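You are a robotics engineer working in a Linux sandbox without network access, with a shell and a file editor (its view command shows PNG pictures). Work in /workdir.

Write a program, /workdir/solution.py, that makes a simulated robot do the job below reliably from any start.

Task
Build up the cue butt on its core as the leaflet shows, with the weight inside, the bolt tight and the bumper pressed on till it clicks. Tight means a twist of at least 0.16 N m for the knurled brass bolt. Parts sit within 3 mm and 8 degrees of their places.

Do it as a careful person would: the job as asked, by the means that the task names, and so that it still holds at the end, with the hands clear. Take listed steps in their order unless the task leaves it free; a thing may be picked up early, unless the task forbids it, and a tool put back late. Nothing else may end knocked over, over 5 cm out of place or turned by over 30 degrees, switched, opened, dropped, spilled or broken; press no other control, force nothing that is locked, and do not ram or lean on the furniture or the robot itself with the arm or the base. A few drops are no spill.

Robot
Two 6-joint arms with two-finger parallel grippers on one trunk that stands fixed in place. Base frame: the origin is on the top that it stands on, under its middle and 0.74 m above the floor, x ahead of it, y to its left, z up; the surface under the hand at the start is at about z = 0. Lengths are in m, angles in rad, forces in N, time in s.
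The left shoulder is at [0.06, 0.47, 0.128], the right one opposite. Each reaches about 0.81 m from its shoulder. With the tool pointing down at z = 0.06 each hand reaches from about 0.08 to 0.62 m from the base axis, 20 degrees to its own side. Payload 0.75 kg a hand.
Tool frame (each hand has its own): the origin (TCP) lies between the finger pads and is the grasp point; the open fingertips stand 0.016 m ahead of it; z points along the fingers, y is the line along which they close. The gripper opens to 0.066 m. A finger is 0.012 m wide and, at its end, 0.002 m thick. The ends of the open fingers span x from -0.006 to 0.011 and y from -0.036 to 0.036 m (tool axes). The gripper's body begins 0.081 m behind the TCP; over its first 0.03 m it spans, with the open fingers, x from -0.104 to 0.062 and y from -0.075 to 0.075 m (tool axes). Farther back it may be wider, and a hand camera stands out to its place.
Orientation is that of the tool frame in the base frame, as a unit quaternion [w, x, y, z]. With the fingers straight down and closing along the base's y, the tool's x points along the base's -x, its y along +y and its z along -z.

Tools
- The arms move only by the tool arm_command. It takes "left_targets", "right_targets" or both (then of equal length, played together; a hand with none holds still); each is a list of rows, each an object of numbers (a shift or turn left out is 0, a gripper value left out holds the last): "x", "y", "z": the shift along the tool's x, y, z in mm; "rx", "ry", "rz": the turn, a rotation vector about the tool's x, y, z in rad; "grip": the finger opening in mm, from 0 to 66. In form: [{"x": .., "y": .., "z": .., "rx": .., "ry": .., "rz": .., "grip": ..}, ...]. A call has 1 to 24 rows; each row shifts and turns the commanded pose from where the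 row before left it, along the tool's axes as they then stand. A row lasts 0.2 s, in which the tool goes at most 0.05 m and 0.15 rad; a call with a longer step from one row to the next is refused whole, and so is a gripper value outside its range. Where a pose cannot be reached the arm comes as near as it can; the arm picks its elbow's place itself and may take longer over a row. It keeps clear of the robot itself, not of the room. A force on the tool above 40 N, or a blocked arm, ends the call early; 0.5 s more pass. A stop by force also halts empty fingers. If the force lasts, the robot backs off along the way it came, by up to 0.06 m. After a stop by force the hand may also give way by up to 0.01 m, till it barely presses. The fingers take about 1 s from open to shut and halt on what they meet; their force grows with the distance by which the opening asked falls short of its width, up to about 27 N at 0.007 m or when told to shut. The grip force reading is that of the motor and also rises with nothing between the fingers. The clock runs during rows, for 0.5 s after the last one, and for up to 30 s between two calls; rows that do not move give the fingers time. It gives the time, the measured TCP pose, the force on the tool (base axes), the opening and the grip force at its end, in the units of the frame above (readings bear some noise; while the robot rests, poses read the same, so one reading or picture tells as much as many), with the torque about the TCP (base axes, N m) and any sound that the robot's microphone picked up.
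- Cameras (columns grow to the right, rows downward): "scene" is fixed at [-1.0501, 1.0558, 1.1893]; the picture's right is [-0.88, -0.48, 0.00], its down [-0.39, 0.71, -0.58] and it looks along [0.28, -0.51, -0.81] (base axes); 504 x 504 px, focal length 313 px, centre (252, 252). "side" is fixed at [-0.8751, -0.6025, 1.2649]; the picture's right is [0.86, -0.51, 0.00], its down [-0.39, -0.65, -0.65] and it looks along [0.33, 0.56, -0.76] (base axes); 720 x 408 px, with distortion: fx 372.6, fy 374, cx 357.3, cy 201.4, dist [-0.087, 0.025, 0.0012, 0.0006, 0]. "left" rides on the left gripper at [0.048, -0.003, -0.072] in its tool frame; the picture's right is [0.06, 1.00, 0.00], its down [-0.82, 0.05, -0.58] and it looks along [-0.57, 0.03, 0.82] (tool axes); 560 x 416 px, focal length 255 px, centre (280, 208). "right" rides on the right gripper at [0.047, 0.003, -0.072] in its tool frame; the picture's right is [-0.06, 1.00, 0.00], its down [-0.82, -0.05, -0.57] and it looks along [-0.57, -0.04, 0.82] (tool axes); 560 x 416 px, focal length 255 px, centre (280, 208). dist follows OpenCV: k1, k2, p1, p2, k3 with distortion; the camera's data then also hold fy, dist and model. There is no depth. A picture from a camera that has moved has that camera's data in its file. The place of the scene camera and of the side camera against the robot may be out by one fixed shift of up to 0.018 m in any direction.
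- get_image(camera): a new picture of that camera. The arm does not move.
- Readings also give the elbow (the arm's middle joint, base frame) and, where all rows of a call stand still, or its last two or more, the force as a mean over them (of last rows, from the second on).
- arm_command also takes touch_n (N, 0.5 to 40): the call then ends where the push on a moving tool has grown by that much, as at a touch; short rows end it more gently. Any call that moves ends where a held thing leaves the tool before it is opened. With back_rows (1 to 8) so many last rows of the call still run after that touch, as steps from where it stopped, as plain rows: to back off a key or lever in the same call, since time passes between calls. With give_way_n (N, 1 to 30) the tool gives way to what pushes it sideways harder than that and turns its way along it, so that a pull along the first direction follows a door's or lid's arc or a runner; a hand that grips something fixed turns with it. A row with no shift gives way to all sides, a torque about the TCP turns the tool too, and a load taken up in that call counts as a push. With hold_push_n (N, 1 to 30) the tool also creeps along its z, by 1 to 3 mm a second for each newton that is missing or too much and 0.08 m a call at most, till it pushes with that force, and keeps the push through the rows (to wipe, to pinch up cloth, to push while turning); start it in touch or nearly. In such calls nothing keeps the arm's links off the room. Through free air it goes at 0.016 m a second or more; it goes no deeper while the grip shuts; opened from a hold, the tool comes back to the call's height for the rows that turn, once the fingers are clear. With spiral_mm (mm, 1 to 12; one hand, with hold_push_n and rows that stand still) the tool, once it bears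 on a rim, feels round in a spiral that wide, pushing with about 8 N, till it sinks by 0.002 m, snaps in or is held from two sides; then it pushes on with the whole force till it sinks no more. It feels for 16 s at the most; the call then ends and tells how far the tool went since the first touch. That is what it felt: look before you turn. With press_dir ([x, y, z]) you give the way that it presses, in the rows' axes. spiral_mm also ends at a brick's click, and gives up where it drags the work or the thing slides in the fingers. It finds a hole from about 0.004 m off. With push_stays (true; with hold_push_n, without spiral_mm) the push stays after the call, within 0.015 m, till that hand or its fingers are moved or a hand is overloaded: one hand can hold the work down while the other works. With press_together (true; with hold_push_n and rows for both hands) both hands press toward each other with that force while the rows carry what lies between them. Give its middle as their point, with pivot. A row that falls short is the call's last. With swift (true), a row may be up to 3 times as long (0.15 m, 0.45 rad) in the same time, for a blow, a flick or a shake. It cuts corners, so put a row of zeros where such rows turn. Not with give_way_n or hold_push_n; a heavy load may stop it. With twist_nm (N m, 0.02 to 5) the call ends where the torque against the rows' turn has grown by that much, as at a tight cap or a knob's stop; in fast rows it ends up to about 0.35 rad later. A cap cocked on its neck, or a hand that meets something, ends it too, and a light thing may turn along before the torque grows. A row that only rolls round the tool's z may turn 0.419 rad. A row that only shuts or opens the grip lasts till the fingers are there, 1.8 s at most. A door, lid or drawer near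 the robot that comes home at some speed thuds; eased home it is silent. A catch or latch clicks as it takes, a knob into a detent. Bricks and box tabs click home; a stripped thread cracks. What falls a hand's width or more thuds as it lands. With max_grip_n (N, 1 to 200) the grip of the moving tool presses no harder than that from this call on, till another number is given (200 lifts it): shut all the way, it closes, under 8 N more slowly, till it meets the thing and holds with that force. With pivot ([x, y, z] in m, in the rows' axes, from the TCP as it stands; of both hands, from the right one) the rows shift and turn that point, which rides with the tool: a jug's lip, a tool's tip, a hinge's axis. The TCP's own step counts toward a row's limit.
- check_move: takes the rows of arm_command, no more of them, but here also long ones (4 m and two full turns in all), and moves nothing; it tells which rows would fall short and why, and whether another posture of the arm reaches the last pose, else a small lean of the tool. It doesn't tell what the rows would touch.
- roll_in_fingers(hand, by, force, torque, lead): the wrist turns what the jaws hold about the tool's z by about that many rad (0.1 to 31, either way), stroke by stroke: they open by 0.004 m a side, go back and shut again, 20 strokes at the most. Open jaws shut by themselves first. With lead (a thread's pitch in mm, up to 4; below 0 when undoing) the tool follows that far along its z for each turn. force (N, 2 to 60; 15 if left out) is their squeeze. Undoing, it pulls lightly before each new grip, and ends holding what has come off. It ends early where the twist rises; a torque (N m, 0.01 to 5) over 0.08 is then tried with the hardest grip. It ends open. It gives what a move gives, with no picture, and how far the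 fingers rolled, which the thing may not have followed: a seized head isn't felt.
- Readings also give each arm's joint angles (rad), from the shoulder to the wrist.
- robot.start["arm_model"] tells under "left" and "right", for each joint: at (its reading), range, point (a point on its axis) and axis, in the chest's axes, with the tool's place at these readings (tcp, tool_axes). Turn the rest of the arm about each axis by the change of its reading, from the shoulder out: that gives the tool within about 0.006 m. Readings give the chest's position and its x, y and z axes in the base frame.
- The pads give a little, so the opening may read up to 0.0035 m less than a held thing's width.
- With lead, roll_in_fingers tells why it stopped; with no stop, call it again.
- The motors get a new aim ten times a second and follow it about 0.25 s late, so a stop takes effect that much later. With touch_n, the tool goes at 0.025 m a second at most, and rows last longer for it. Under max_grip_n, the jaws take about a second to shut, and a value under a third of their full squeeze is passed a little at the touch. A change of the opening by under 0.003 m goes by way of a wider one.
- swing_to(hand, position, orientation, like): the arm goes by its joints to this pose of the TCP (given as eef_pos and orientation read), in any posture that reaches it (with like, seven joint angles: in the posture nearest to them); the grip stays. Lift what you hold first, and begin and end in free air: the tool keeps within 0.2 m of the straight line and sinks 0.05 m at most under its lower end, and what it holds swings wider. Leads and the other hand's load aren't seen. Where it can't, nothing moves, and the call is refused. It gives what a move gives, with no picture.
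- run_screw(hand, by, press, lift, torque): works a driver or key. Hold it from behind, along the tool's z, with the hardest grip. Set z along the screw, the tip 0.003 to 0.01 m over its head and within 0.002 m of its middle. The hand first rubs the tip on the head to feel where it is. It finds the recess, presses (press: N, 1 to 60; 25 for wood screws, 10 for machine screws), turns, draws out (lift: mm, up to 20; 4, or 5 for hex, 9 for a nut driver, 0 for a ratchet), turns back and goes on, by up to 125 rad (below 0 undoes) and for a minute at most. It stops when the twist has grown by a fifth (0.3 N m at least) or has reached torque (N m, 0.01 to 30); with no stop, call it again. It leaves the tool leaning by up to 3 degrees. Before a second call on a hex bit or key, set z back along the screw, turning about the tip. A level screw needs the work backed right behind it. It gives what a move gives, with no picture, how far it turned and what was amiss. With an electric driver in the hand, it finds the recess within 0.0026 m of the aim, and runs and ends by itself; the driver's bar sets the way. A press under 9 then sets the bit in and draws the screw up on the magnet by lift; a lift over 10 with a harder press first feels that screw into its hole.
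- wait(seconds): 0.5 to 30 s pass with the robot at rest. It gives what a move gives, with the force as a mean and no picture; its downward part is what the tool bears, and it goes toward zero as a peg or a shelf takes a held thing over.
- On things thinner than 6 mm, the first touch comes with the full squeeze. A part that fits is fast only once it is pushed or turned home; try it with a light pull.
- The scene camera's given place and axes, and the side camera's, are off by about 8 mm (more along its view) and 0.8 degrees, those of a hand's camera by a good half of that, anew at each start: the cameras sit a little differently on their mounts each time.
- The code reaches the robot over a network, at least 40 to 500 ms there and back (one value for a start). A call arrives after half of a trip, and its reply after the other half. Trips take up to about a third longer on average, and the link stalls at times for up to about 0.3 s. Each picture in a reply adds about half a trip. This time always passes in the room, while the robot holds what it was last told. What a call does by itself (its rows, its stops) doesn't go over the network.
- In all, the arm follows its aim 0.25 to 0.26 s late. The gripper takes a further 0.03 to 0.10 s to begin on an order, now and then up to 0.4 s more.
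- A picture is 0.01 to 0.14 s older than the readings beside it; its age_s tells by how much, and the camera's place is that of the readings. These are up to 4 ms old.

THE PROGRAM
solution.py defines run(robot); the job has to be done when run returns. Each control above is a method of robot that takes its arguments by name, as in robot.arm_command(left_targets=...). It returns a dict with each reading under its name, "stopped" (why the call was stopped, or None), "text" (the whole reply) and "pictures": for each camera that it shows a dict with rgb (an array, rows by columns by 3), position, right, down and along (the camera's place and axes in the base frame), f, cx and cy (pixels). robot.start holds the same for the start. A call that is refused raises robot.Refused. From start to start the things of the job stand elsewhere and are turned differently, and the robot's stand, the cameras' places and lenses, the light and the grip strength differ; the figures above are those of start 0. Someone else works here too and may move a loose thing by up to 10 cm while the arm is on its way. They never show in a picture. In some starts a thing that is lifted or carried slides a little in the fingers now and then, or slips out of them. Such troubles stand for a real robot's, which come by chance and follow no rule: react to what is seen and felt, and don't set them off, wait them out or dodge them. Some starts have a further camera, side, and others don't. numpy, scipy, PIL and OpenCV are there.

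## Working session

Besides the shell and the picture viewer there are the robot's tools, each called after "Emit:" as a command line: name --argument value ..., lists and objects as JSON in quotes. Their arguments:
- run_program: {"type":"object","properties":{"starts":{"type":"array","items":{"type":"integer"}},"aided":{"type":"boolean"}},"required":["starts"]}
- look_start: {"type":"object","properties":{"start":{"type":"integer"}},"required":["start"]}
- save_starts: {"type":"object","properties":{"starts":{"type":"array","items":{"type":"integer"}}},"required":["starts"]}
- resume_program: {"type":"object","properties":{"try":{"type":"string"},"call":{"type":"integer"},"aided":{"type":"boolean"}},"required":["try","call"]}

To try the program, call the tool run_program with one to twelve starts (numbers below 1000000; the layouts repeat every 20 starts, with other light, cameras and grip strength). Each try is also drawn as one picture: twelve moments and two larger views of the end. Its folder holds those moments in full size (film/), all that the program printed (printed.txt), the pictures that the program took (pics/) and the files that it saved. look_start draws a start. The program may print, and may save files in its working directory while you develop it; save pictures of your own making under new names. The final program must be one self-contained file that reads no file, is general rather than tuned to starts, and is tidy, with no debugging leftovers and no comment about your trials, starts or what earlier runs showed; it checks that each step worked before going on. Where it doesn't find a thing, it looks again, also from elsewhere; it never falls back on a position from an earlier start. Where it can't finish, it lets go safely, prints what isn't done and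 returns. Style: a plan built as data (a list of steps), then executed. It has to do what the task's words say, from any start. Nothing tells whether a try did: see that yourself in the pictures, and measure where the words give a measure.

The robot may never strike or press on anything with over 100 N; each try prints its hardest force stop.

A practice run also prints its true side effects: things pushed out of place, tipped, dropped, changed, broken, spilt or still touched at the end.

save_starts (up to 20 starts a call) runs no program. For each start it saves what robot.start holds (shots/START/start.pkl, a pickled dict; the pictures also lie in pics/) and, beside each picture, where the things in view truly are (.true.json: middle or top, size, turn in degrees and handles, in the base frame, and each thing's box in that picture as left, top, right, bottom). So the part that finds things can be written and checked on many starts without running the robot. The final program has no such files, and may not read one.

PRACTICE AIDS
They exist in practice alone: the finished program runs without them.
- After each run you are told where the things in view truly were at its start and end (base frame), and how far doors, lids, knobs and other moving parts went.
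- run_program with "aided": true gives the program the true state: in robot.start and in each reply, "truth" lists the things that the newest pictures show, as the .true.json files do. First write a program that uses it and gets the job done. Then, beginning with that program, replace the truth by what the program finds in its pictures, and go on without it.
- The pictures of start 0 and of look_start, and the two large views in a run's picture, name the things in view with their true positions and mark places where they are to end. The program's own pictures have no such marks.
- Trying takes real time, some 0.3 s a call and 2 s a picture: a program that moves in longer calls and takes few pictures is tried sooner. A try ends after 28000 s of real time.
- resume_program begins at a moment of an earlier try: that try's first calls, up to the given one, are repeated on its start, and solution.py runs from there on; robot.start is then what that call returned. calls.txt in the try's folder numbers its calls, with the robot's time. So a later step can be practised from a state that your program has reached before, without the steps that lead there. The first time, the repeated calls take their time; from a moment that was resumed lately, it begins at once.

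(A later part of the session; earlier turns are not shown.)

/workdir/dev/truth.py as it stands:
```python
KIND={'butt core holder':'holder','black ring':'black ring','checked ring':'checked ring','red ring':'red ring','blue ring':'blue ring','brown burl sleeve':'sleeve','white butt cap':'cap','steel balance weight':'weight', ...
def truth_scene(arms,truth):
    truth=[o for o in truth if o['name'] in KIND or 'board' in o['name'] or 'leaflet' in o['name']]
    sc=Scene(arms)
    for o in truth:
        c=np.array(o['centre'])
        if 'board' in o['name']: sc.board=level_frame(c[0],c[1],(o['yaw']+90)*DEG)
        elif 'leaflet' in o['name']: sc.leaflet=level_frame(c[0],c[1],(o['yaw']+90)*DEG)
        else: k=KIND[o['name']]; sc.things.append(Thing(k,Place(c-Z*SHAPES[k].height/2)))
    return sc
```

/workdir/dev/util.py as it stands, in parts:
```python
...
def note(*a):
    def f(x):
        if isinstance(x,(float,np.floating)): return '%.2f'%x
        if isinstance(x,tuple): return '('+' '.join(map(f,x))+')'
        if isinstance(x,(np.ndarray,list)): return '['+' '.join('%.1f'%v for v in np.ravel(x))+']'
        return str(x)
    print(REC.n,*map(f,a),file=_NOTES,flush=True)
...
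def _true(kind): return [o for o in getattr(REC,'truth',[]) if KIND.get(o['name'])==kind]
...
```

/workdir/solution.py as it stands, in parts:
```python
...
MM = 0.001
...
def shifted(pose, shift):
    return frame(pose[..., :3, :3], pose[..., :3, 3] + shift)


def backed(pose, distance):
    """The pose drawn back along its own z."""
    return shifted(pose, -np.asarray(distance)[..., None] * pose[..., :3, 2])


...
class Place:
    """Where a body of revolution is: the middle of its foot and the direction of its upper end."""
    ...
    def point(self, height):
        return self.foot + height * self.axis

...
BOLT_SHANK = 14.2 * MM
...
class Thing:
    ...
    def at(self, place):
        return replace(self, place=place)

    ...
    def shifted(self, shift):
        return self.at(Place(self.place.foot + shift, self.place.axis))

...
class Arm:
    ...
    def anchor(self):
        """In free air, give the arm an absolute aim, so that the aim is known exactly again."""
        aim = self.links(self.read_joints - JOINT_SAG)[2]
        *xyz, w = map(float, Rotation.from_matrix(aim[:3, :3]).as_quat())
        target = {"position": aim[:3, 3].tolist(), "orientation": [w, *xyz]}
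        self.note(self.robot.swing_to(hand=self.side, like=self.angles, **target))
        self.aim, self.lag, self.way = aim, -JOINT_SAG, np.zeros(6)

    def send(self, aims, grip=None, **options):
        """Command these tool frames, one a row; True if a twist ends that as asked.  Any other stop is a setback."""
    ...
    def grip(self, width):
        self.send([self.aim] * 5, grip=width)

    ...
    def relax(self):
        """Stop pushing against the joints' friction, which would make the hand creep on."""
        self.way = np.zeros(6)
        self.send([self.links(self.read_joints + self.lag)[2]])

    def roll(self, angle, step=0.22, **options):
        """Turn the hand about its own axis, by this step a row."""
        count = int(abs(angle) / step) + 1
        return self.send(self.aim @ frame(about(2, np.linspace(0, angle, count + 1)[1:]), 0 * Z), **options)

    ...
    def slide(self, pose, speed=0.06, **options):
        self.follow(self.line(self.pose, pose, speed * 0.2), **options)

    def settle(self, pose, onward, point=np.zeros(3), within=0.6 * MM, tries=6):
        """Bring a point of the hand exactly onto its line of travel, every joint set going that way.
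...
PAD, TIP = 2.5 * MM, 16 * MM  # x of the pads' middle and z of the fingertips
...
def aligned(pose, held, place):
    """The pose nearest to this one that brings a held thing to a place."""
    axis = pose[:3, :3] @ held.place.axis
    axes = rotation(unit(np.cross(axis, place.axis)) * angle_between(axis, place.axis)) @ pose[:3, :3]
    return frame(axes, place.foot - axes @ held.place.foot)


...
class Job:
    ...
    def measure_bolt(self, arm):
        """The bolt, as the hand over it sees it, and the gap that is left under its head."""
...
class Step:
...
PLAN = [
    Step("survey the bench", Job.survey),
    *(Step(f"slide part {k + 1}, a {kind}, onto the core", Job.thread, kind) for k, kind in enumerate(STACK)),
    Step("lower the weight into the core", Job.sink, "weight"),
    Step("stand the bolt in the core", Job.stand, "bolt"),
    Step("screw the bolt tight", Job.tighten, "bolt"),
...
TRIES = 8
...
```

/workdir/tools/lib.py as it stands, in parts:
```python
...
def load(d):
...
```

```bash
cd /workdir; cat src/60_fit.py
```

```text
# ------------------------------------------------------------------------------ measuring things


def outline(thing, view, blockers=(), framed=True):
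    """Points and tangents of those of a thing's edges that a view shows, or would if it were not framed."""
    place, shape = thing.place, thing.shape
    scale = view.focal / length(thing.middle - view.eye)
    points, tangents = [], []
    for radius, height in [*shape.drums[:, :2], *shape.drums[:, ::2], *shape.rims]:
        spokes = thing.spokes(int(np.clip(1.6 * radius * scale, 8, 48)))
        points.append(place.point(height) + radius * spokes)
        tangents.append(np.cross(place.axis, spokes))
    aside = np.cross(place.axis, view.eye - place.foot)
    for radius, bottom, top in shape.drums[shape.drums[:, 0] < length(aside)]:
        near = radius / length(aside)
        count = int(np.clip((top - bottom) * length(aside) * scale**2 / view.focal / 4, 1, 24))
        heights = bottom + (top - bottom) * (np.arange(count)[:, None] + 0.5) / count
        for side in (1, -1):
            spoke = near * unit(np.cross(aside, place.axis)) + side * np.sqrt(1 - near**2) * unit(aside)
            points.append(place.point(heights) + radius * spoke)
            tangents.append(np.tile(place.axis, (count, 1)))
    points, tangents = np.vstack(points), np.vstack(tangents)
    shown = ~thing.hides(points, view.eye, 0.2 * MM) & ((points - place.foot) @ place.axis > shape.lowest)
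    if framed:
        shown &= visible(points, view, blockers, -1 * MM)
    return points[shown], tangents[shown]


def visible(points, view, blockers, shrink=0.0):
    shown = view.shows(points)
    for blocker in blockers:
        if blocker.may_hide(points, view.eye):
            shown &= ~blocker.hides(points, view.eye, shrink)
    return shown


def leeway(shifts, turns, axes=np.eye(3)):
    """How firmly a fit is tied to its first guess, from how far that may be off along and about some axes."""
    spread = np.r_[np.broadcast_to(shifts, 3) * MM, np.broadcast_to(turns, 3) * DEG]
    both = np.kron(np.eye(2), axes)
    return both / spread**2 @ both.T


GIRTH_DOUBT = 0.15 * MM
STANDING, TUMBLED = leeway((10, 10, 1), 0.4), leeway((10, 10, 3), 12)


def fit(thing, views, stiffness, blockers=(), reaches=(6, 4, 3, 2, 1.5, 1.5)):
    """Move a thing till its outline lies on the pictures' edges.

    Light and blur make a thing look a little stouter or slimmer, so that is found along with its place.
    """
    stiffness = block_diag(stiffness, GIRTH_DOUBT**-2)
    moved = np.zeros(7)
    for reach in reaches:
        matrix, pull = stiffness, -stiffness @ moved
        for view in views:
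            points, tangents = outline(thing, view, blockers)
            outward = unit(np.cross(thing.place.axis, np.cross(points - thing.middle, thing.place.axis)))
            points = points + moved[6] * outward
            found, normals, contrast = view.find_edges(points, tangents, reach)
            pixels = view.project(points + 1e-5 * np.array([0 * X, X, Y, Z])[:, None])
            slope = dot(pixels[1:] - pixels[0], normals).T / 1e-5
            slope = np.c_[slope, np.cross(points - thing.middle, slope), dot(slope, outward)]
            miss = dot(found - pixels[0], normals)
            weights = trust(contrast) / (1 + (3 * miss / reach) ** 2) * min(1, 60 / (len(points) + 1)) / 0.5**2
            if reach < 4:  # an edge belongs to the line of the outline that is nearest to it
                apart = found[:, None] - pixels[0]
                nearest = np.where(length(apart) < 3.5, np.abs(dot(apart, normals)), np.inf).min(axis=1, initial=np.inf)
                weights = weights * (np.abs(miss) < nearest + 0.6)
            matrix, pull = matrix + slope.T * weights @ slope, pull + slope.T * weights @ miss
        step = np.linalg.solve(matrix, pull)
        moved += step
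        thing = thing.shifted(step[:3]).pointed(rotation(step[3:6]) @ thing.place.axis)
    return thing


def level_grid(within, step):
    steps = step * np.arange(-round(within / step), round(within / step) + 1)
    return np.array([(x, y, 0) for x in steps for y in steps])


def edge_scores(thing, views, shifts, step):
    """Roughly how well a thing's outline meets the pictures' edges after each shift; these lie a step apart."""
    score = 0
    for view in views:
        edges = view.edges(max(1, round(0.6 * step * view.focal / length(thing.middle - view.eye))))
        points, tangents = outline(thing, view, framed=False)
        normals = view.normals(points, tangents)
        facing = np.round(np.arctan2(normals[:, 1], normals[:, 0]) * 8 / np.pi).astype(int) % 8
        pixels = np.clip(np.round(view.project(points + shifts[:, None])).astype(int), 0, np.subtract(edges.shape[:0:-1], 1))
        score = score + (edges[facing, pixels[..., 1], pixels[..., 0]] - 0.3).sum(axis=1) / np.sqrt(len(points) + 1)
    return score


def locate(thing, views, within, stiffness, blockers=()):
    """Seek a thing on its level within some distance of where it is thought to be, then fit it."""
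    step = max(within / 12, 0.7 * MM)
    shifts = level_grid(within, step)
    best = shifts[edge_scores(thing, views, shifts, step).argmax()]
    return fit(thing.shifted(best), views, stiffness, blockers, (4, 3, 2, 1.5, 1.5))


def agreement(thing, view, blockers=()):
    """The share of a thing's outline that lies on an edge of the picture, and the number of its points."""
    points, tangents = outline(thing, view, blockers)
    found, _, contrast = view.find_edges(points, tangents, 2)
    on_edge = np.exp(-0.5 * (length(found - view.project(points)) / 0.8) ** 2) * trust(contrast)
    return on_edge.sum() / (len(points) + 4), len(points)


def coat(thing, view, blockers=()):
    """Points well inside the faces of a thing that a view shows."""
    spokes, points = thing.spokes(20), []
    for radius, bottom, top in thing.shape.drums:
        facing = spokes[dot(spokes, unit(view.eye - thing.middle)) > 0.35]
        points += [thing.place.point(bottom + share * (top - bottom)) + radius * facing for share in (0.25, 0.5, 0.75)]
        points += [thing.place.point(height) + 0.82 * radius * spokes for height in (bottom, top)]
    points = np.vstack(points)
    return points[visible(points, view, [thing], 0.2 * MM) & visible(points, view, blockers)]


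def measure_load(view, blockers=()):
    """Measure how the load lies in the fingers: as it was gripped, unless it has plainly slid or swivelled."""
    arm, axes = view.arm, view.hand[:3, :3]
    view.refresh()
    grasped = arm.grasped.moved(view.hand)
    held = fit(grasped, [view], leeway((1, 0.4, 0.7), (1, 2.5, 1), axes), blockers)
    shifts = MM * np.mgrid[-8:9, 0:1, -8:13].reshape(3, -1).T @ axes.T
    guesses = []
    for swivel in DEG * np.arange(-32, 33, 8):
        guess = grasped.pointed(rotation(swivel * axes[:, 1]) @ grasped.place.axis)
        scores = edge_scores(guess, [view], shifts, 1 * MM) * (1 - 10 * length(shifts) - 0.2 * abs(swivel))
        guesses.append((scores.max(), guess.shifted(shifts[scores.argmax()])))
    guess = max(guesses, key=lambda entry: entry[0])[1]
    slid = fit(guess, [view], leeway((1.5, 0.6, 1.5), (2, 5, 2), axes), blockers, (4, 3, 2, 1.5, 1.5))
    own = lambda t: (t.moved(inverse(view.hand)).middle - arm.grasped.middle) / MM  #dbg
    note("load", arm.grasped.middle / MM, own(held), held.moved(inverse(view.hand)).place.axis[:2] / DEG, agreement(held, view, blockers), "slid", own(slid), slid.moved(inverse(view.hand)).place.axis[:2] / DEG, agreement(slid, view, blockers), arm.width / MM, truly(held))  #dbg
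    margin = 0.1 + 0.3 * angle_between(slid.place.axis, held.place.axis)
    if agreement(slid, view, blockers)[0] > max(0.4, agreement(held, view, blockers)[0] + margin):
        note("SLID")  #dbg
        held, arm.grasped = slid, slid.moved(inverse(view.hand))
    arm.load = held.moved(inverse(view.hand))
    view.refresh(arm.load)
    return held
```

```bash
cd /workdir; cat dev/rec.py; for s in 024_start31 024_start25 024_start32 024_start36 025_start23 025_start47; do echo $s; grep turned runs/$s/notes.txt | tail -n +6 | cut -c1-130; done; grep -n "bolt" runs/025_start37/notes.txt | head -3; ls runs/025_start37 | tr '\n' ' '; grep -n twist runs/025_start37/calls.txt | sed -n 7,10p | cut -c1-120
```

```text
# ---- development wrapper ----
import pickle as _pk, time as _tm, traceback as _tb
class _Rec:
    def __init__(s, robot):
        s._r = robot; s.start = robot.start; s.Refused = robot.Refused
        if RESUME:
            old = _pk.load(open('/workdir/runs/' + RESUME.split('/')[0] + '/log.pkl', 'rb'))
            s.start = dict(old[0]['res'])
            s.start.update({k: v for k, v in robot.start.items() if k != 'pictures'})
        s.log = [dict(kind='start', res=robot.start)]; s.tag = None; s.n = 0; s.t = 0
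    def __getattr__(s, name):
        def call(**k):
            res = getattr(s._r, name)(**k); s.n += 1; s.t = res.get('time_s', s.t)
            keep = {a: b for a, b in res.items() if a != 'pictures'}
            keep['pictures'] = {c: {a: b for a, b in p.items() if a != 'rgb'} for c, p in (res.get('pictures') or {}).items()}
            s.log.append(dict(kind=name, n=s.n, args=k, res=keep, tag=s.tag))
            if 'truth' in res: s.truth = res['truth']
            return res
        return call
    def save(s):
        s.log[0] = dict(kind='start', res={**s.start, 'pictures': {c: {a: b for a, b in p.items() if a != 'rgb'} for c, p in s.start['pictures'].items()}})
        _pk.dump(s.log, open('log.pkl', 'wb'))
_run = run
def run(robot):
    global REC
    REC = _Rec(robot); t = _tm.time()
    try: _run(REC)
    except Exception: print(_tb.format_exc())
    finally:
        REC.save(); print('wall', round(_tm.time() - t), 'cpu', round(_tm.process_time()), 'calls', REC.n, 'sim', REC.t)
024_start31
458 turned None False 2.59 [0.3 0.2 6.2] [0.5 -0.1 -1.4] 22.50 22.60 [-95.0] true[0 0 -12]T0 hy-90
470 turned None False 2.59 [0.6 0.4 5.7] [0.0 -0.0 -1.5] 22.80 22.40 [-30.0] true[0 0 -13]T0 hy-90
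483 turned None True -0.57 [-0.2 -0.4 6.0] [0.3 1.4 -0.7] 22.90 23.30 [-141.0] true[0 0 -13]T0 hy-90
495 turned 0.20 True -2.44 [0.0 -0.3 4.4] [-0.1 -0.0 -0.1] 22.90 22.40 [-143.0] true[0 0 -13]T0 hy-90
024_start25
429 turned None False 2.59 [-0.5 -0.3 5.7] [0.2 -0.7 -1.3] 22.40 30.10 [4.0] true[0 0 -12]T0 hy-90
440 turned None False 2.59 [0.3 0.4 4.5] [-1.1 -0.4 -0.9] 22.60 29.90 [71.0] true[0 0 -13]T0 hy-90
451 turned None True -0.18 [0.4 0.1 4.8] [-0.0 -3.3 -0.6] 22.30 30.00 [-61.0] true[0 0 -13]T0 hy-90
465 turned 0.20 False -2.01 [-0.4 -0.7 4.9] [0.4 0.4 0.0] 22.70 29.90 [-64.0] true[0 0 -13]T0 hy-90
477 turned None True -2.42 [0.2 0.5 4.3] [0.9 0.3 -0.2] 22.30 29.80 [-64.0] true[0 0 -13]T0 hy-90
490 turned 0.18 True -2.39 [-1.1 -0.6 5.6] [1.1 0.6 0.3] 22.80 29.90 [-65.0] true[0 0 -13]T0 hy-90
024_start32
549 turned None False 2.59 [-0.2 -0.0 4.9] [-0.8 0.3 -1.3] 22.80 27.10 [-48.0] true[0 0 -12]T0 hy-90
562 turned None False 2.59 [-0.1 0.5 3.3] [-1.2 0.2 -1.4] 22.50 26.20 [16.0] true[0 0 -13]T0 hy-90
574 turned None True -0.50 [0.4 1.9 6.1] [-1.7 -3.7 -0.5] 22.60 27.30 [-94.0] true[0 0 -13]T0 hy-91
586 turned 0.20 False -2.00 [-0.4 0.5 5.8] [0.3 -0.4 -0.3] 22.40 27.20 [-96.0] true[0 0 -13]T0 hy-91
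598 turned None True -2.30 [-0.0 1.4 4.3] [0.7 0.1 -0.1] 22.40 27.00 [-98.0] true[0 0 -13]T0 hy-91
612 turned 0.18 False -2.01 [0.4 1.0 4.7] [0.4 -0.6 -0.3] 22.90 26.90 [-99.0] true[0 0 -13]T0 hy-91
637 turned None True -2.29 [-0.0 -1.1 4.2] [-0.1 0.4 -0.5] 22.70 26.80 [-100.0] true[0 0 -13]T0 hy-91
652 turned 0.20 False -2.01 [-0.0 0.0 5.0] [0.3 -0.6 -0.3] 22.50 26.70 [-101.0] true[0 0 -13]T0 hy-91
664 turned None True -2.24 [0.2 -0.5 5.7] [-1.0 -1.4 -0.6] 22.60 26.90 [-101.0] true[0 0 -13]T0 hy-91
680 turned 0.18 False -2.00 [-0.2 -0.4 6.1] [0.8 0.5 0.1] 22.50 26.90 [-102.0] true[0 0 -13]T0 hy-91
692 turned None True -2.53 [0.3 -0.1 4.5] [-0.5 -1.7 -0.0] 22.70 27.40 [-102.0] true[0 0 -13]T0 hy-91
707 turned 0.17 True -2.24 [-0.1 0.0 4.3] [0.1 0.0 -0.2] 22.40 26.60 [-102.0] true[0 0 -13]T0 hy-91
024_start36
519 turned None False 2.59 [0.1 -0.2 2.7] [-0.3 0.5 -1.0] 22.60 19.90 [-20.0] true[0 0 -12]T0 hy-90
530 turned None False 2.58 [1.7 0.6 5.8] [-1.5 0.9 -1.1] 22.80 19.60 [46.0] true[0 0 -13]T0 hy-90
542 turned None True -0.57 [0.7 0.9 6.6] [-1.3 -1.2 -0.7] 22.80 19.90 [-63.0] true[0 0 -13]T0 hy-90
555 turned 0.20 False -2.01 [-0.6 -0.8 4.6] [-1.6 0.1 -0.2] 22.50 20.10 [-66.0] true[0 0 -13]T0 hy-90
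571 turned None True -2.45 [-0.2 -0.7 5.4] [0.3 0.7 -0.1] 22.80 19.90 [-66.0] true[0 0 -13]T0 hy-90
584 turned 0.18 True -2.40 [0.3 0.2 4.3] [1.2 0.6 0.1] 22.50 20.10 [-67.0] true[0 0 -13]T0 hy-90
025_start23
462 turned None False 2.59 [-0.3 -0.2 4.6] [-0.7 -0.3 -1.5] 22.70 22.20 [109.0] true[0 0 -12]T0 hy178
474 turned None False 2.58 [-0.0 0.4 5.5] [-1.4 -0.5 -1.5] 22.50 22.40 [175.0] true[0 0 -13]T0 hy178
485 turned None True -0.18 [0.4 0.2 5.3] [-0.1 -3.6 -0.8] 22.80 22.70 [41.0] true[0 0 -13]T0 hy178
497 turned 0.20 False -2.02 [-0.2 -0.3 4.3] [2.3 0.2 -0.2] 22.50 22.30 [36.0] true[0 0 -13]T0 hy178
508 turned None True -2.31 [0.8 1.0 5.2] [4.0 2.1 0.2] 22.10 21.00 [36.0] true[0 0 -13]T0 hy178
520 turned 0.18 False -2.01 [-0.3 -0.6 4.4] [0.8 0.1 -0.3] 22.70 22.00 [33.0] true[0 0 -13]T0 hy178
532 turned None True -2.29 [-0.2 -0.4 5.7] [1.6 1.1 -0.4] 22.50 22.60 [33.0] true[0 0 -13]T0 hy178
544 turned 0.17 True -2.31 [0.3 0.1 4.0] [1.4 0.7 -0.1] 22.60 23.60 [32.0] true[0 0 -13]T0 hy178
025_start47
486 turned None False 2.59 [1.0 0.4 4.8] [-2.0 -0.5 -1.0] 22.40 29.60 [150.0] true[0 0 -12]T0 hy-90
502 turned None False 2.59 [0.2 0.5 4.4] [-1.0 -0.2 -1.1] 22.50 29.50 [-146.0] true[0 0 -13]T0 hy-90
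517 turned None True -0.34 [0.5 0.9 3.8] [-0.9 -1.3 -0.6] 22.80 30.20 [93.0] true[0 0 -13]T0 hy-91
533 turned 0.20 True -2.11 [-0.2 -0.6 4.5] [-1.1 -1.3 -0.2] 22.70 29.80 [87.0] true[0 0 -13]T0 hy-91
19:73 spot [219.0 -315.0 7.0] bolt 0.58
20:77 examined bolt [217.4 -317.8 12.0] bolt 0.66 0.18 err[-1 -1 -1]T0
21:77 accepted bolt 0.66 err[-1 -1 -1]T0
calls.txt film film.png log.pkl notes.txt pics printed.txt s0.pkl s1.pkl s10.pkl s11.pkl s12.pkl s2.pkl s3.pkl s4.pkl s5.pkl s6.pkl s7.pkl s8.pkl s9.pkl solution.py 
```

```bash
cd /workdir; cat dev/util.py; python - <<'E'
import pickle
log=pickle.load(open('/workdir/runs/025_start37/log.pkl','rb'))
idx=[i for i,e in enumerate(log) if 'twist_nm' in e.get('args',{})]
print(idx[:10])
for e in log[idx[7]-4:idx[8]+1]:
    a=e['args']; print(e['n'],e['kind'],{k:(len(v) if isinstance(v,list) else v) for k,v in a.items()},e['res'].get('time_s'),e['res'].get('left_torque'),e['res'].get('left_width'),e['res'].get('left_gripper_force'))
print(log[idx[7]]['res']['text'][:900])
E
sed -n '1,3p' runs/025_start37/calls.txt | cut -c1-200; grep " shut " runs/025_start37/notes.txt | head -12
```

```text
_NOTES=open('notes.txt','w'); RESUME=None
def note(*a):
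    def f(x):
        if isinstance(x,(float,np.floating)): return '%.2f'%x
        if isinstance(x,tuple): return '('+' '.join(map(f,x))+')'
        if isinstance(x,(np.ndarray,list)): return '['+' '.join('%.1f'%v for v in np.ravel(x))+']'
        return str(x)
    print(REC.n,*map(f,a),file=_NOTES,flush=True)
def tag(*a): REC.tag=a
def _true(kind): return [o for o in getattr(REC,'truth',[]) if KIND.get(o['name'])==kind]
def truly(t):
    T=_true(t.kind)
    if not T: return ''
    m=t.place.point(SHAPES[t.kind].height/2); o=min(T,key=lambda o:length(o['centre']-m))
    return 'err[%.0f %.0f %.0f]T%d'%(*(m-o['centre'])/MM,o['tilt'])
def rel_truth(kind):
    T,H=_true(kind),_true('holder')
    if not T or not H: return ''
    c=np.array(H[0]['centre']); o=min(T,key=lambda o:length((o['centre']-c)[:2])-.05*o['centre'][2])
    return 'true[%.0f %.0f %.0f]T%d'%(*(o['centre']-c-Z*(SHAPES[kind].height/2+.0825))/MM,o['tilt'])+(' hy%d'%H[0]['yaw'] if kind=='bolt' else '')
def _plain(x):
    if isinstance(x,Thing): return ('Thing',x.kind,x.place.foot,x.place.axis,_plain(x.shape))
    if isinstance(x,Shape): return ('Shape',x.drums,x.rims,x.lowest)
    if isinstance(x,list): return [_plain(y) for y in x]
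    return x
def _rich(x):
    if isinstance(x,tuple) and isinstance(x[0],str) and x[0]=='Thing': return Thing(x[1],Place(x[2],x[3]),_rich(x[4]) if x[1]=='holder' or x[1] not in SHAPES else None)
    if isinstance(x,tuple) and isinstance(x[0],str) and x[0]=='Shape': return Shape(x[1],x[2],x[-1])
    if isinstance(x,list): return [_rich(y) for y in x]
    return x
def dump(job,k):
    import pickle
    P=lambda o:{a:_plain(v) for a,v in vars(o).items() if a not in('robot','reply','scene','scout','arms','finds')}
    with suppress(Exception): pickle.dump(dict(arms=[P(a) for a in job.scene.arms],scene=P(job.scene),scout=P(job.scout),job=P(job),n=REC.n,k=k),open('s%d.pkl'%k,'wb'))
    note('==== STEP',k,PLAN[k].title,'t',REC.t)
def fill_state(job,d):
    for o,v in [*zip(job.scene.arms,d['arms']),(job.scene,d['scene']),(job.scout,d['scout']),(job,d['job'])]: vars(o).update({a:_rich(x) for a,x in v.items()})
def resume(job,robot):
    import pickle
    if not RESUME: return job,0
    d=pickle.load(open('/workdir/runs/'+RESUME+'.pkl','rb')); fill_state(job,d); REC.n=d['n']
    for a in job.scene.arms: a.note(robot.start) if 'left_width' in robot.start else 0
    return job,d['k']
[404, 418, 430, 441, 452, 463, 476, 489, 501, 512]
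485 arm_command {'left_targets': 8} 1261.6 [0.04, 0.08, 0.1] 0.0355 0.2
486 arm_command {'left_targets': 1} 1262.5 [-0.1, 0.04, -0.01] 0.0355 0.0
487 arm_command {'left_targets': 5} 1264.4 [0.21, 0.18, -0.04] 0.0227 18.9
488 arm_command {'left_targets': 2} 1265.4 [0.22, 0.15, -0.04] 0.0228 19.3
489 arm_command {'left_targets': 24, 'twist_nm': 0.11} 1269.8 [0.15, -0.05, -0.18] 0.0229 19.6
490 arm_command {'left_targets': 1} 1270.7 [0.11, -0.01, -0.17] 0.0229 18.9
491 arm_command {'left_targets': 5} 1272.5 [0.13, 0.07, -0.09] 0.0359 0.1
492 arm_command {'left_targets': 7} 1274.5 [-0.11, 0.04, -0.1] 0.0359 0.0
493 arm_command {'left_targets': 11} 1277.4 [-0.13, -0.05, -0.1] 0.0359 0.1
494 get_image {'camera': 'left'} None None None None
495 arm_command {'left_targets': 8} 1279.9 [-0.05, -0.01, -0.05] 0.0359 0.2
496 arm_command {'left_targets': 8} 1282.2 [0.09, 0.01, -0.08] 0.0359 0.0
497 arm_command {'left_targets': 8} 1284.4 [0.02, -0.04, -0.04] 0.0359 0.2
498 arm_command {'left_targets': 1} 1285.2 [0.07, 0.1, -0.06] 0.0359 0.1
499 arm_command {'left_targets': 5} 1287.1 [-0.12, 0.04, 0.01] 0.023 19.3
500 arm_command {'left_targets': 2} 1288.1 [0.24, 0.08, 0.02] 0.023 19.0
501 arm_command {'left_targets': 12, 'twist_nm': 0.2} 1293.5 [-0.19, 0.02, 0.18] 0.0229 18.8
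time_s: 1269.8
left_eef_pos: [0.1994, -0.0104, 0.1994]
left_orientation: [0.01, 0.458, 0.889, -0.013]
left_ft_force: [2.5, -8.1, 4.4]
left_torque: [0.15, -0.05, -0.18]
left_width: 0.0229
left_gripper_force: 19.6
left_joint angles: [1.286, 0.497, 0.0, 0.953, 0.003, 1.658, 0.333]
left_elbow: [0.1155, 0.2822, 0.3599]
right_eef_pos: [0.2772, -0.4685, 0.3167]
right_orientation: [0.013, 0.029, 0.999, 0.01]
right_ft_force: [0.1, 0.7, -0.2]
right_torque: [0.04, -0.01, 0.01]
right_width: 0.0656
right_gripper_force: 0.1
right_joint angles: [-0.012, -0.44, 0.0, 1.7, 0.021, 1.855, 0.052]
right_elbow: [-0.0141, -0.4686, 0.4259]
left joints allow a turn about the tool's z of: [3.316, -2.618]
chest position: [-0.0002, 0.0, 0.1281]
chest axes: [[1.0, 0.0, 0.0], [0.0, 1.0, 0.0], [0.0, 0.0, 1.0]]
stopped in row 12 (left hand): the torque grew by the amount asked; the commanded pose is now the measured one
1 0.9 s swing_to
2 1.8 s swing_to
3 6.2 s arm_command
92 shut [-0.3 -0.3 1.3] 30.10 19.10
117 shut [-0.2 -0.1 0.5] 30.00 19.00
142 shut [1.6 -0.3 1.1] 30.20 18.90
168 shut [-1.3 -0.9 0.5] 30.10 19.10
196 shut [-0.2 0.5 0.7] 29.90 19.30
234 shut [-0.7 0.5 0.8] 30.20 18.50
259 shut [-1.1 0.5 -0.4] 30.10 19.00
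293 shut [0.5 -0.9 1.6] 29.40 17.70
319 shut [0.5 1.0 0.3] 29.80 18.60
347 shut [-0.1 2.3 0.2] 8.90 20.60
374 shut [-0.1 -0.3 0.5] 22.70 18.50
```

```bash
cd /workdir; cat > dev/exp1.py <<'E'

def _stroke(self, arm, over=4.5, press=4.5, step=0.05, shut=False, twist=0.16, angle=0.6, dx=0.0, rif=False, **opt):
    bolt, gap = self.measure_bolt(arm)
    held = bolt.at(Place(Z * (TIP + BOLT_SHANK + over * MM) + X * dx * MM, -Z))
    pose = aligned(arm.pose, held, Place(bolt.place.foot))
    arm.settle(backed(pose, 12 * MM), -Z); arm.slide(pose, 0.03); arm.relax()
    arm.send([arm.aim] * 5, grip=0 if shut else 13.6 * MM, **opt)
    if press: arm.send([shifted(arm.aim, -press * MM * Z)] * 2)
    s = arm.side; t0 = arm.reply[s + '_torque'][2]; q0 = arm.read_joints[5]; p0 = arm.pose[:3, 3]
    if rif:
        r = arm.robot.roll_in_fingers(hand=s, by=angle, force=60, torque=twist); arm.note(r); arm.aim = arm.read_pose; res = r['text'].split('chest axes')[1][60:]
    else:
        try: res = arm.roll(angle, step, twist_nm=twist)
        except Setback as e: res = str(e)[:80]
    print('over', over, 'press', press, 'step', step, 'shut', shut, 'dx', dx, opt, 'twist', twist, '->', res, 'rolled %.2f' % (arm.read_joints[5] - q0), 'T', t0, arm.reply[s + '_torque'][2], 'F', arm.reply[s + '_gripper_force'], 'w', arm.width, 'tip %.1f' % ((p0 - bolt.place.point(BOLT_SHANK + TIP))[2] / MM), ((arm.pose[:3, 3] - p0) / MM).round(1), 'yaw before', [o['yaw'] for o in _true('bolt')], [o['yaw'] for o in _true('holder')])
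    arm.relax(); arm.grip(35.6 * MM); arm.slide(shifted(arm.pose, 14 * MM * Z), learn=0); arm.roll(-2.0 - arm.read_joints[5])
    return res is True
def _exp(self, kind):
    arm = self.scene.arms[0]; arm.anchor()
    for v in [dict(press=0), dict(press=0, shut=True), dict(press=0, shut=True, over=1.0), dict(press=0, shut=True, over=1.0, step=0.2), dict(press=0, shut=True, over=1.0, dx=2.5), dict(press=0, shut=True, over=1.0, max_grip_n=100)]:
        for tw in (0.13, 0.16, 0.19, 0.23):
            if not _stroke(self, arm, twist=tw, **v): break
    _stroke(self, arm, over=1.5, press=0, shut=True, twist=0.17, angle=1.5, rif=True)
    _stroke(self, arm, over=1.5, press=0, shut=True, twist=0.25, angle=1.5, rif=True)
    self.measure_bolt(arm); print([o['yaw'] for o in _true('bolt')], [o['yaw'] for o in _true('holder')])
PLAN[12:] = [Step('exp', _exp, 'bolt')]; TRIES = 1
E
cat src/*.py dev/truth.py dev/util.py > solution.py; echo "RESUME='025_start37/s12'" >> solution.py; cat dev/exp1.py dev/rec.py >> solution.py; python -m py_compile solution.py
```

```text
(no output)
```

Emit:
resume_program --try "025_start37" --call 493 --aided true

```text
start 37: the program ran to its end; ended at 1670 s after 190 calls; force stops 0; side effects: none; picture: runs/026_start37/film.png
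truly, at the start (base frame, m): butt core holder middle [0.203, -0.01, 0.092], turned -90.0 degrees; black ring middle [0.168, 0.105, 0.02], turned -90.0 degrees; checked ring middle [0.168, 0.168, 0.021], turned -90.0 degrees; black ring middle [0.233, 0.105, 0.02], turned -90.0 degrees; brown burl sleeve middle [0.284, 0.328, 0.025], turned 114.0 degrees; black ring middle [0.168, -0.125, 0.02], turned -90.0 degrees; checked ring middle [0.168, -0.188, 0.021], turned -90.0 degrees; black ring middle [0.233, -0.125, 0.02], turned -90.0 degrees; red ring middle [0.233, 0.168, 0.02], turned -90.0 degrees; white butt cap middle [0.061, -0.13, 0.01], turned -100.0 degrees; steel balance weight middle [0.149, -0.09, 0.029], turned 80.0 degrees; knurled brass bolt middle [0.218, -0.317, 0.013], turned 58.0 degrees; rubber bumper middle [0.329, 0.036, 0.013], turned 103.0 degrees; cue butt leaflet middle [0.492, 0.045, 0.133], turned -96.0 degrees; cue butt board middle [0.218, -0.01, 0.013], turned -90.0 degrees; blue ring middle [0.188, 0.231, 0.02], turned -90.0 degrees
truly, at the end (base frame, m): butt core holder middle [0.18, -0.003, 0.092], turned -114.0 degrees; black ring middle [0.18, -0.003, 0.067], turned 75.0 degrees; checked ring middle [0.18, -0.003, 0.074], turned -121.0 degrees; black ring middle [0.179, -0.003, 0.08], turned 74.0 degrees; brown burl sleeve middle [0.18, -0.004, 0.108], turned -92.0 degrees; black ring middle [0.18, -0.004, 0.135], turned 140.0 degrees; checked ring middle [0.18, -0.003, 0.142], turned 168.0 degrees; black ring middle [0.18, -0.003, 0.148], turned 88.0 degrees; red ring middle [0.18, -0.003, 0.153], turned -134.0 degrees; white butt cap middle [0.18, -0.003, 0.166], turned -41.0 degrees; steel balance weight middle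 [0.179, -0.003, 0.139], turned -82.0 degrees; knurled brass bolt middle [0.18, -0.003, 0.175], turned -7.0 degrees; rubber bumper middle [0.329, 0.037, 0.013], turned 101.0 degrees; cue butt board middle [0.217, -0.008, 0.013], turned -90.0 degrees; blue ring middle [0.188, 0.233, 0.02], turned -90.0 degrees; cue butt leaflet middle [0.492, 0.045, 0.133], turned -96.0 degrees

over 4.5 press 0 step 0.05 shut True dx 0.0 {} twist 0.19 -> False rolled 0.58 T 0.04 0.33 F 20.5 w 0.0229 tip 4.9 [ 2.   0.1 -0. ] yaw before [23.0] [-92.0]
over 1.0 press 0 step 0.05 shut True dx 0.0 {} twist 0.13 -> True rolled 0.19 T -0.04 -0.18 F 20.5 w 0.0226 tip 0.9 [ 0.1  0.2 -0.2] yaw before [21.0] [-93.0]
over 1.0 press 0 step 0.05 shut True dx 0.0 {} twist 0.16 -> True rolled 0.25 T 0.0 -0.23 F 21.5 w 0.0224 tip 1.6 [ 1.8 -0.1  0.1] yaw before [20.0] [-94.0]
over 1.0 press 0 step 0.05 shut True dx 0.0 {} twist 0.19 -> False rolled 0.58 T -0.02 0.24 F 20.9 w 0.0222 tip 0.8 [0.2 0.6 0.5] yaw before [16.0] [-97.0]
over 1.0 press 0 step 0.2 shut True dx 0.0 {} twist 0.13 -> True rolled 0.35 T -0.06 -0.26 F 20.7 w 0.0224 tip 2.8 [ 1.7  0.1 -0. ] yaw before [15.0] [-97.0]
over 1.0 press 0 step 0.2 shut True dx 0.0 {} twist 0.16 -> False rolled 0.59 T -0.03 0.27 F 21.1 w 0.0227 tip 3.2 [3.  0.2 0.5] yaw before [14.0] [-98.0]
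over 1.0 press 0 step 0.05 shut True dx 2.5 {} twist 0.13 -> True rolled 0.28 T -0.06 -0.31 F 20.9 w 0.0228 tip 2.8 [2.6 0.1 0.2] yaw before [13.0] [-99.0]
over 1.0 press 0 step 0.05 shut True dx 2.5 {} twist 0.16 -> True rolled 0.46 T -0.02 -0.21 F 21.3 w 0.0226 tip 0.9 [0.9 0.7 0.2] yaw before [8.0] [-102.0]
over 1.0 press 0 step 0.05 shut True dx 2.5 {} twist 0.19 -> True rolled 0.54 T 0.0 -0.22 F 21.1 w 0.0225 tip 1.6 [1.4 0.1 0.3] yaw before [3.0] [-107.0]
over 1.0 press 0 step 0.05 shut True dx 2.5 {} twist 0.23 -> False rolled 0.58 T -0.06 0.3 F 21.0 w 0.0227 tip 0.7 [-1.  -0.5  0.4] yaw before [-3.0] [-112.0]
over 1.0 press 0 step 0.05 shut True dx 0.0 {'max_grip_n': 100} twist 0.13 -> True rolled 0.20 T -0.01 -0.25 F 20.9 w 0.0226 tip 0.8 [1.8 0.4 0.2] yaw before [-5.0] [-113.0]
over 1.0 press 0 step 0.05 shut True dx 0.0 {'max_grip_n': 100} twist 0.16 -> False rolled 0.58 T 0.0 0.28 F 20.7 w 0.0228 tip 2.2 [3.5 0.3 0.4] yaw before [-6.0] [-113.0]
over 1.5 press 0 step 0.05 shut True dx 0.0 {} twist 0.17 -> s rolled: 0.576
strokes: 2
stopped: the twist at the wrist rose to the torque asked for rolled 1.02 T 0.04 -0.12 F 0.0 w 0.0369 tip 3.2 [ 1.2 -1.   0.6] yaw before [-6.0] [-113.0]
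over 1.5 press 0 step 0.05 shut True dx 0.0 {} twist 0.25 -> d: the force on the tool changed by as much as was asked; the commanded pose is now the measured one
fingers rolled: 0.332
strokes: 2 rolled 2.20 T 0.06 0.08 F 0.0 w 0.0657 tip 1.7 [-1.   1.3 17.4] yaw before [-7.0] [-114.0]
[-7.0] [-114.0]
Done.
wall 625 cpu 6 calls 582 sim 1669.8
```

```bash
cd /workdir; head -8 runs/026_start37/printed.txt | cut -c1-200; python - <<'E'
import pickle
log=pickle.load(open('/workdir/runs/026_start37/log.pkl','rb'))
for e in log:
    if e['kind']=='roll_in_fingers': print(e['args'], e['res']['text'].split('chest axes')[1][50:], e['res']['left_torque'])
E
grep stroke runs/026_start37/notes.txt | sed 's/.*true/true/' | tr '\n' ' '
```

```text
over 4.5 press 0 step 0.05 shut False dx 0.0 {} twist 0.13 -> False rolled 0.59 T 0.01 0.24 F 18.7 w 0.0229 tip 6.0 [1.5 0.3 0.3] yaw before [27.0] [-90.0]
over 4.5 press 0 step 0.05 shut True dx 0.0 {} twist 0.13 -> True rolled 0.14 T 0.03 -0.15 F 21.0 w 0.0229 tip 5.9 [ 0.   0.1 -0. ] yaw before [26.0] [-90.0]
over 4.5 press 0 step 0.05 shut True dx 0.0 {} twist 0.16 -> True rolled 0.15 T -0.05 -0.19 F 21.1 w 0.0226 tip 5.0 [ 0.4  0.1 -0. ] yaw before [25.0] [-91.0]
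over 4.5 press 0 step 0.05 shut True dx 0.0 {} twist 0.19 -> False rolled 0.58 T 0.04 0.33 F 20.5 w 0.0229 tip 4.9 [ 2.   0.1 -0. ] yaw before [23.0] [-92.0]
over 1.0 press 0 step 0.05 shut True dx 0.0 {} twist 0.13 -> True rolled 0.19 T -0.04 -0.18 F 20.5 w 0.0226 tip 0.9 [ 0.1  0.2 -0.2] yaw before [21.0] [-93.0]
over 1.0 press 0 step 0.05 shut True dx 0.0 {} twist 0.16 -> True rolled 0.25 T 0.0 -0.23 F 21.5 w 0.0224 tip 1.6 [ 1.8 -0.1  0.1] yaw before [20.0] [-94.0]
over 1.0 press 0 step 0.05 shut True dx 0.0 {} twist 0.19 -> False rolled 0.58 T -0.02 0.24 F 20.9 w 0.0222 tip 0.8 [0.2 0.6 0.5] yaw before [16.0] [-97.0]
over 1.0 press 0 step 0.2 shut True dx 0.0 {} twist 0.13 -> True rolled 0.35 T -0.06 -0.26 F 20.7 w 0.0224 tip 2.8 [ 1.7  0.1 -0. ] yaw before [15.0] [-97.0]
{'hand': 'left', 'by': 1.5, 'force': 60, 'torque': 0.17} 0]]
fingers rolled: 0.576
strokes: 2
stopped: the twist at the wrist rose to the torque asked for [-0.04, 0.06, -0.12]
{'hand': 'left', 'by': 1.5, 'force': 60, 'torque': 0.25} 0]]
stopped: the force on the tool changed by as much as was asked; the commanded pose is now the measured one
fingers rolled: 0.332
strokes: 2 [-0.1, -0.04, 0.08]
true[0 0 -13]T0 hy-90 true[0 0 -13]T0 hy-90 true[0 0 -13]T0 hy-90 true[0 0 -13]T0 hy-91 true[0 0 -13]T0 hy-92 true[0 0 -13]T0 hy-93 true[0 0 -13]T0 hy-94 true[0 0 -13]T0 hy-97 true[0 0 -13]T0 hy-97 true[0 0 -13]T0 hy-98 true[0 0 -13]T0 hy-99 true[0 0 -13]T0 hy-102 true[0 0 -13]T0 hy-107 true[0 0 -13]T0 hy-113 true[0 0 -13]T0 hy-113 true[0 0 -13]T0 hy-113 true[0 0 -13]T0 hy-113 true[0 0 -13]T0 hy-114 
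```

```bash
cd /workdir; grep -n "examined bumper \[395" runs/025_start28/notes.txt; cat tools/t30.py; python tools/t30.py 025_start28 717 719 765 767; cat src/80_search.py
```

```text
396:719 examined bumper [395.9 -109.0 16.9] bumper 0.62 0.72 err[6 -1 -1]T0
from replay import *
R=Replay(sys.argv[1]); ims=[]
for n in map(int,sys.argv[2:]):
    for c,p in R.res(n)['pictures'].items(): ims.append(p['rgb'])
tile(ims,2)


# ------------------------------------------------------------------------------- finding things

CELL = 3 * MM
BENCH = np.stack(np.mgrid[-0.15:0.66:CELL, -0.51:0.51:CELL, 0:1], axis=-1)[:, :, 0]  # the table, as a grid
PAPER, GREEN = np.array([-0.08, -0.18]), np.array([-0.33, -0.03])  # redness and yellowness
# Brightness, redness, yellowness and mottling of each kind of thing, and how widely they vary.
LOOKS = {
    "black ring": ((-0.8, -0.05, -0.13, 0.05), (0.35, 0.05, 0.08, 0.08)),
    "checked ring": ((-0.35, -0.02, -0.04, 0.5), (0.3, 0.05, 0.09, 0.25)),
    "red ring": ((-0.35, 0.6, -0.12, 0.03), (0.3, 0.22, 0.08, 0.08)),
    "blue ring": ((-0.2, -0.38, -0.53, 0.03), (0.25, 0.12, 0.1, 0.08)),
    "sleeve": ((-0.42, 0.33, 0.25, 0.03), (0.33, 0.1, 0.15, 0.08)),
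    "cap": ((0.2, -0.07, -0.17, 0.02), (0.22, 0.03, 0.04, 0.08)),
    "weight": ((-0.45, 0.03, -0.02, 0.07), (0.35, 0.08, 0.1, 0.1)),
    "bolt": ((-0.4, 0.04, 0.16, 0.05), (0.45, 0.07, 0.13, 0.1)),
    "bumper": ((-1.35, -0.05, -0.15, 0.05), (0.35, 0.06, 0.08, 0.08)),
}


def attitudes():
    """Directions that a loose thing's axis may have, upright first."""
    axes = []
    for tilt in np.linspace(0, np.pi, 9):
        count = max(1, round(24 * np.sin(tilt)))
        axes += list(np.cos(tilt) * Z + np.sin(tilt) * heading(2 * np.pi * np.arange(count) / count))
    return axes


def likeness(view, chroma, tolerance):
    return np.exp(-0.5 * (length(view.tones(view.rgb)[..., 1:] - chroma) / tolerance) ** 2).astype(np.float32)


def find_leaflet(views):
    """The leaflet's frame: the one that has paper just inside its front face and none just outside."""
    papers = [cv2.GaussianBlur((2 * likeness(view, PAPER, 0.06) - 1) * view.clear, (0, 0), 2) for view in views]
    best, span = np.array([0.52, 0.0, 0.0]), np.array([0.2, 0.3, 0.5])
    for band in (0.03, 0.012, 0.005):
        rises, sides = np.linspace(0.1, 0.9, 6), np.linspace(-0.19, 0.19, 12)
        inside = [(band / 0.28, y) for y in sides] + [(k, s * (LEAFLET_HALF_WIDTH - band)) for k in rises for s in (1, -1)]
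        outside = [(k, s * (LEAFLET_HALF_WIDTH + band)) for k in rises for s in (1, -1)]
        points = [(LEAFLET_HALF_DEPTH * (k - 1), y, LEAFLET_HEIGHT * k) for k, y in inside + outside]
        points += [(-LEAFLET_HALF_DEPTH - band, y, 0) for y in sides]
        tried = best + span * np.mgrid[-1:1:17j, -1:1:17j, -1:1:13j].reshape(3, -1).T
        points = apply(level_frame(*tried.T), np.array(points))
        paper = sum(sample(paper, view.project(points)) for paper, view in zip(papers, views))
        score = paper[:, : len(inside)].sum(axis=1) - paper[:, len(inside) :].sum(axis=1)
        best, span = tried[score.argmax()], span * 0.22
    if np.maximum(paper[score.argmax(), : len(inside)], 0).sum() < 8:
        raise Setback("the leaflet was not seen")
    return level_frame(*best)


def bare_ground(scene, view, things):
    """For each pixel: 1 if it should show the table, 2 the board, 3 the holder's foot, 0 something else that is known."""
    ground = np.ones(view.clear.shape, np.uint8)
    corners = np.array([[-1, -1, 0], [1, -1, 0], [1, 1, 0], [-1, 1, 0]])
    bottom = corners * [*BOARD_HALF, 0]
    view.fill(ground, apply(scene.board, np.vstack([bottom, bottom + BOARD_TOP * Z])), 0, 2)
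    view.fill(ground, apply(scene.board, corners * [*(BOARD_HALF - 3 * MM), 0] + BOARD_TOP * Z), 2)
    view.fill(ground, apply(scene.board, BOARD_LABEL), 0, 1)
    ridge = np.array([[0, s * LEAFLET_HALF_WIDTH, LEAFLET_HEIGHT] for s in (1, -1)])
    view.fill(ground, apply(scene.leaflet, np.vstack([corners * [LEAFLET_HALF_DEPTH, LEAFLET_HALF_WIDTH, 0], ridge])), 0, 3)
    view.fill(ground, np.vstack([end + 0.027 * corners for end in MAST_POLE]), 0)
    for thing in sorted([*things, *scene.fixtures], key=lambda thing: thing.kind != "holder"):
        for k, (radius, *heights) in enumerate(thing.shape.drums):
            view.fill(ground, np.vstack([thing.place.point(h) + radius * thing.spokes(24) for h in heights]), 0, 2)
            if thing.kind == "holder" and k == 0:
                view.fill(ground, thing.place.point(heights[1]) + (radius - 5 * MM) * thing.spokes(24), 3)
    return ground * (view.clear > 0)


def oddness(view, ground):
    """How unlike the ground round it each pixel of the ground is, and whether there is such plain ground."""
    tones = view.tones(cv2.GaussianBlur(view.rgb, (0, 0), 0.7)).astype(np.float32) * np.float32([0.25, 1, 1])
    odd, plain = np.zeros(ground.shape, np.float32), np.zeros(ground.shape, np.float32)
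    for label, chroma in ((1, [0.13, 0.09]), (2, [0, 0]), (3, GREEN)):
        region = np.float32(ground == label)
        weights = region * (length(tones[..., 1:] - chroma) < 0.13)
        for _ in range(2):
            total = cv2.blur(weights, (45, 45))
            unlike = length(tones - cv2.blur(tones * weights[..., None], (45, 45)) / (total[..., None] + 1e-6))
            weights = np.float32(region * (unlike < 0.07))
        odd += region * np.minimum(unlike, 0.25)
        plain += region * (total > 0.3 * cv2.blur(region, (45, 45)))
    return odd, plain


def from_above(views, maps, weights, height):
    """A weighted mean, over the views, of maps of their pixels, on the bench's grid at some height."""
    total = count = 0
    for view, values, weight in zip(views, maps, weights):
        pixels = view.project(BENCH + height * Z)
        weight = sample(weight, pixels) * np.minimum(0.3 / length(BENCH - view.eye), 1.3) ** 4
        total, count = total + weight * sample(values, pixels), count + weight
    return np.float32(total / (count + 0.1))


def find_holder(scene, views, shape=None):
    """Find the holder by its green foot, then measure it."""
    usable = [np.float32(bare_ground(scene, view, []) > 0) for view in views]
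    green = from_above(views, [likeness(view, GREEN, 0.1) for view in views], usable, 0.02)
    green = cv2.GaussianBlur(green, (0, 0), 0.03 / CELL)
    if green.max() > 0.15:
        spot = BENCH[np.unravel_index(green.argmax(), green.shape)]
        views = best_views(views, spot, [], 5)
        _, holder = max(match(scene, Thing("holder", Place(spot), shape), [Z], views), key=lambda found: found[0])
        holder = fit(holder, views, STANDING)
        if max(agreement(holder, view)[0] for view in views) > 0.4:
            return holder
    raise Setback("the holder was not seen")


def without_streaks(strength):
    """A map less whatever runs on in a line for longer than any part does: edges and long shadows."""
    widened, streaks = cv2.dilate(strength, np.ones((3, 3))), 0
    for end in np.round(14 * heading(np.arange(20) * np.pi / 20)[:, :2]).astype(int):
        line = cv2.line(np.zeros((29, 29), np.uint8), (14 - end).tolist(), (14 + end).tolist(), 1)
        streaks = np.maximum(streaks, cv2.morphologyEx(widened, cv2.MORPH_OPEN, line))
    return strength - streaks


def odd_spots(scene, views):
    """Places where something unknown seems to be, plainest first."""
    maps, usable = zip(*(oddness(view, bare_ground(scene, view, scene.things)) for view in views))
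    maps = [np.log(cv2.GaussianBlur(odd, (0, 0), 1) / 0.05 + 0.3) for odd in maps]
    heights = np.array([7, 18, 29, 40]) * MM
    layers = [from_above(views, maps, usable, height) for height in heights]
    layers = np.array([without_streaks(cv2.GaussianBlur(layer, (0, 0), 0.8)) for layer in layers])
    strength, spots = layers.max(axis=0), []
    while strength.max() > 0.15 and len(spots) < 40:
        cell = np.unravel_index(strength.argmax(), strength.shape)
        spots.append(BENCH[cell] + Z * heights[layers[:, cell[0], cell[1]].argmax()])
        strength[length(BENCH - BENCH[cell]) < 0.024] = 0
    return spots


def best_views(views, point, blockers, count=3):
    """The nearest few views that show a point and what is close about it."""
    about_it = point + 0.014 * np.array([X, -X, Y, -Y, Z, 0 * Z])
    shown = [(visible(about_it, view, blockers).mean(), view) for view in views]
    shown.sort(key=lambda entry: length(point - entry[1].eye) / (entry[0] + 0.01) ** 2)
    return [view for share, view in shown[:count] if share > 0.45]


def match(scene, thing, axes, views, within=0.024):
    """For each direction of its axis: the best place for a thing near where it is, and a rough score."""
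    grid = level_grid(within, within / 10)
    for axis in axes:
        model = thing.pointed(axis)
        skin = model.skin(16)
        lowest = skin[skin[:, 2] < skin[:, 2].min() + 0.5 * MM].mean(axis=0)
        shifts = grid + Z * (scene.ground(lowest + grid) - lowest[2])[:, None]
        scores = edge_scores(model, views, shifts, within / 10)
        yield scores.max(), model.shifted(shifts[scores.argmax()])


def colour_misfit(thing, view, blockers=()):
    """How many times its usual spread a thing's colour is off, in this view."""
    tones = view.tones(sample(view.rgb, view.project(coat(thing, view, blockers))))
    if len(tones) < 6:
        return 1.5
    usual, spread = LOOKS[thing.kind]
    return length((np.r_[np.median(tones, axis=0), np.median(np.abs(np.diff(tones[:, 0])))] - usual) / spread)


def merit(thing, views, blockers=()):
    """How sure it is that the thing is there: from 0.25 up it is likely, 0.6 is as good as it gets."""
    shares, counts = np.array([agreement(thing, view, blockers) for view in views]).T
    misfits = np.array([colour_misfit(thing, view, blockers) for view in views])
    return np.average(shares - 0.1 * np.clip(misfits - 1.5, 0, 6), weights=counts + 1e-6)


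def is_level(thing):
    return abs(thing.place.axis[2]) > 0.99


def right_way_round(cup, views):
    """A cup, turned end over end if its end faces tell so: its bottom is evenly shaded, its mouth is not."""
    votes = 0
    for view in views:
        facing = dot(unit(view.eye - cup.middle), cup.place.axis)
        face = cup.place.point(cup.shape.height * (facing > 0)) + MM * np.array([3, 7, 11])[:, None, None] * cup.spokes(24)
        if view.shows(face).all():
            shading = np.ptp(np.percentile(view.tones(sample(view.rgb, view.project(face)))[..., 0], [4, 96]))
            note("cup", facing, shading)  #dbg
            votes += facing * np.clip(0.75 - shading, -0.3, 0.3)
    return cup if votes >= 0 else cup.pointed(-cup.place.axis)


def weight_shows(view, top):
    """Whether steel is seen down the bore where the weight should be; the bare wall is yellower than the rim."""
    grid = level_grid(4.2 * MM, 0.6 * MM)
    mouth = top + grid[length(grid) < 4.3 * MM]
    rays = (mouth - view.eye) / (view.eye[2] - top[2])
    at_weight, at_bottom = (length((mouth + depth * rays - top)[:, :2]) for depth in (15 * MM, 55 * MM))
    face, rim = mouth[(at_weight < 4 * MM) & (at_bottom > 6.5 * MM)], top + 6.6 * MM * heading(TURNS)
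    if len(face) < 5:
        return False
    yellowness = [np.median(view.tones(sample(view.rgb, view.project(points)))[:, 2]) for points in (face, rim)]
    note("bore", len(face), angle_between(view.eye - top, Z) / DEG, yellowness[0] - yellowness[1], rel_truth("weight"))  #dbg
    return yellowness[0] < yellowness[1] + 0.17


def identify(scene, spot, kinds, views, within=0.024):
    """The thing of one of these kinds that best explains what the views show near a spot, and its merit."""
    best, blockers = (-np.inf, -np.inf, None), scene.things
    for kind in kinds:
        thing = Thing(kind, Place(spot - Z * SHAPES[kind].height / 2))
        axes = [axis for axis in attitudes() if axis[2] > -0.01 or kind == "bolt"]
        upright, *others = match(scene, thing, axes, views, within)
        for _, guess in [upright, *sorted(others, key=lambda found: -found[0])[:5]]:
            level = is_level(guess)
            guess = fit(guess, views, STANDING if level else TUMBLED, blockers)
            worth = merit(guess, views, blockers)
            size = sum(agreement(guess, view, blockers)[1] for view in views)
            best = max(best, ((worth - 0.15 + 0.05 * level) * np.sqrt(size), worth, guess), key=lambda entry: entry[0])
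    return best[2], best[1]
```

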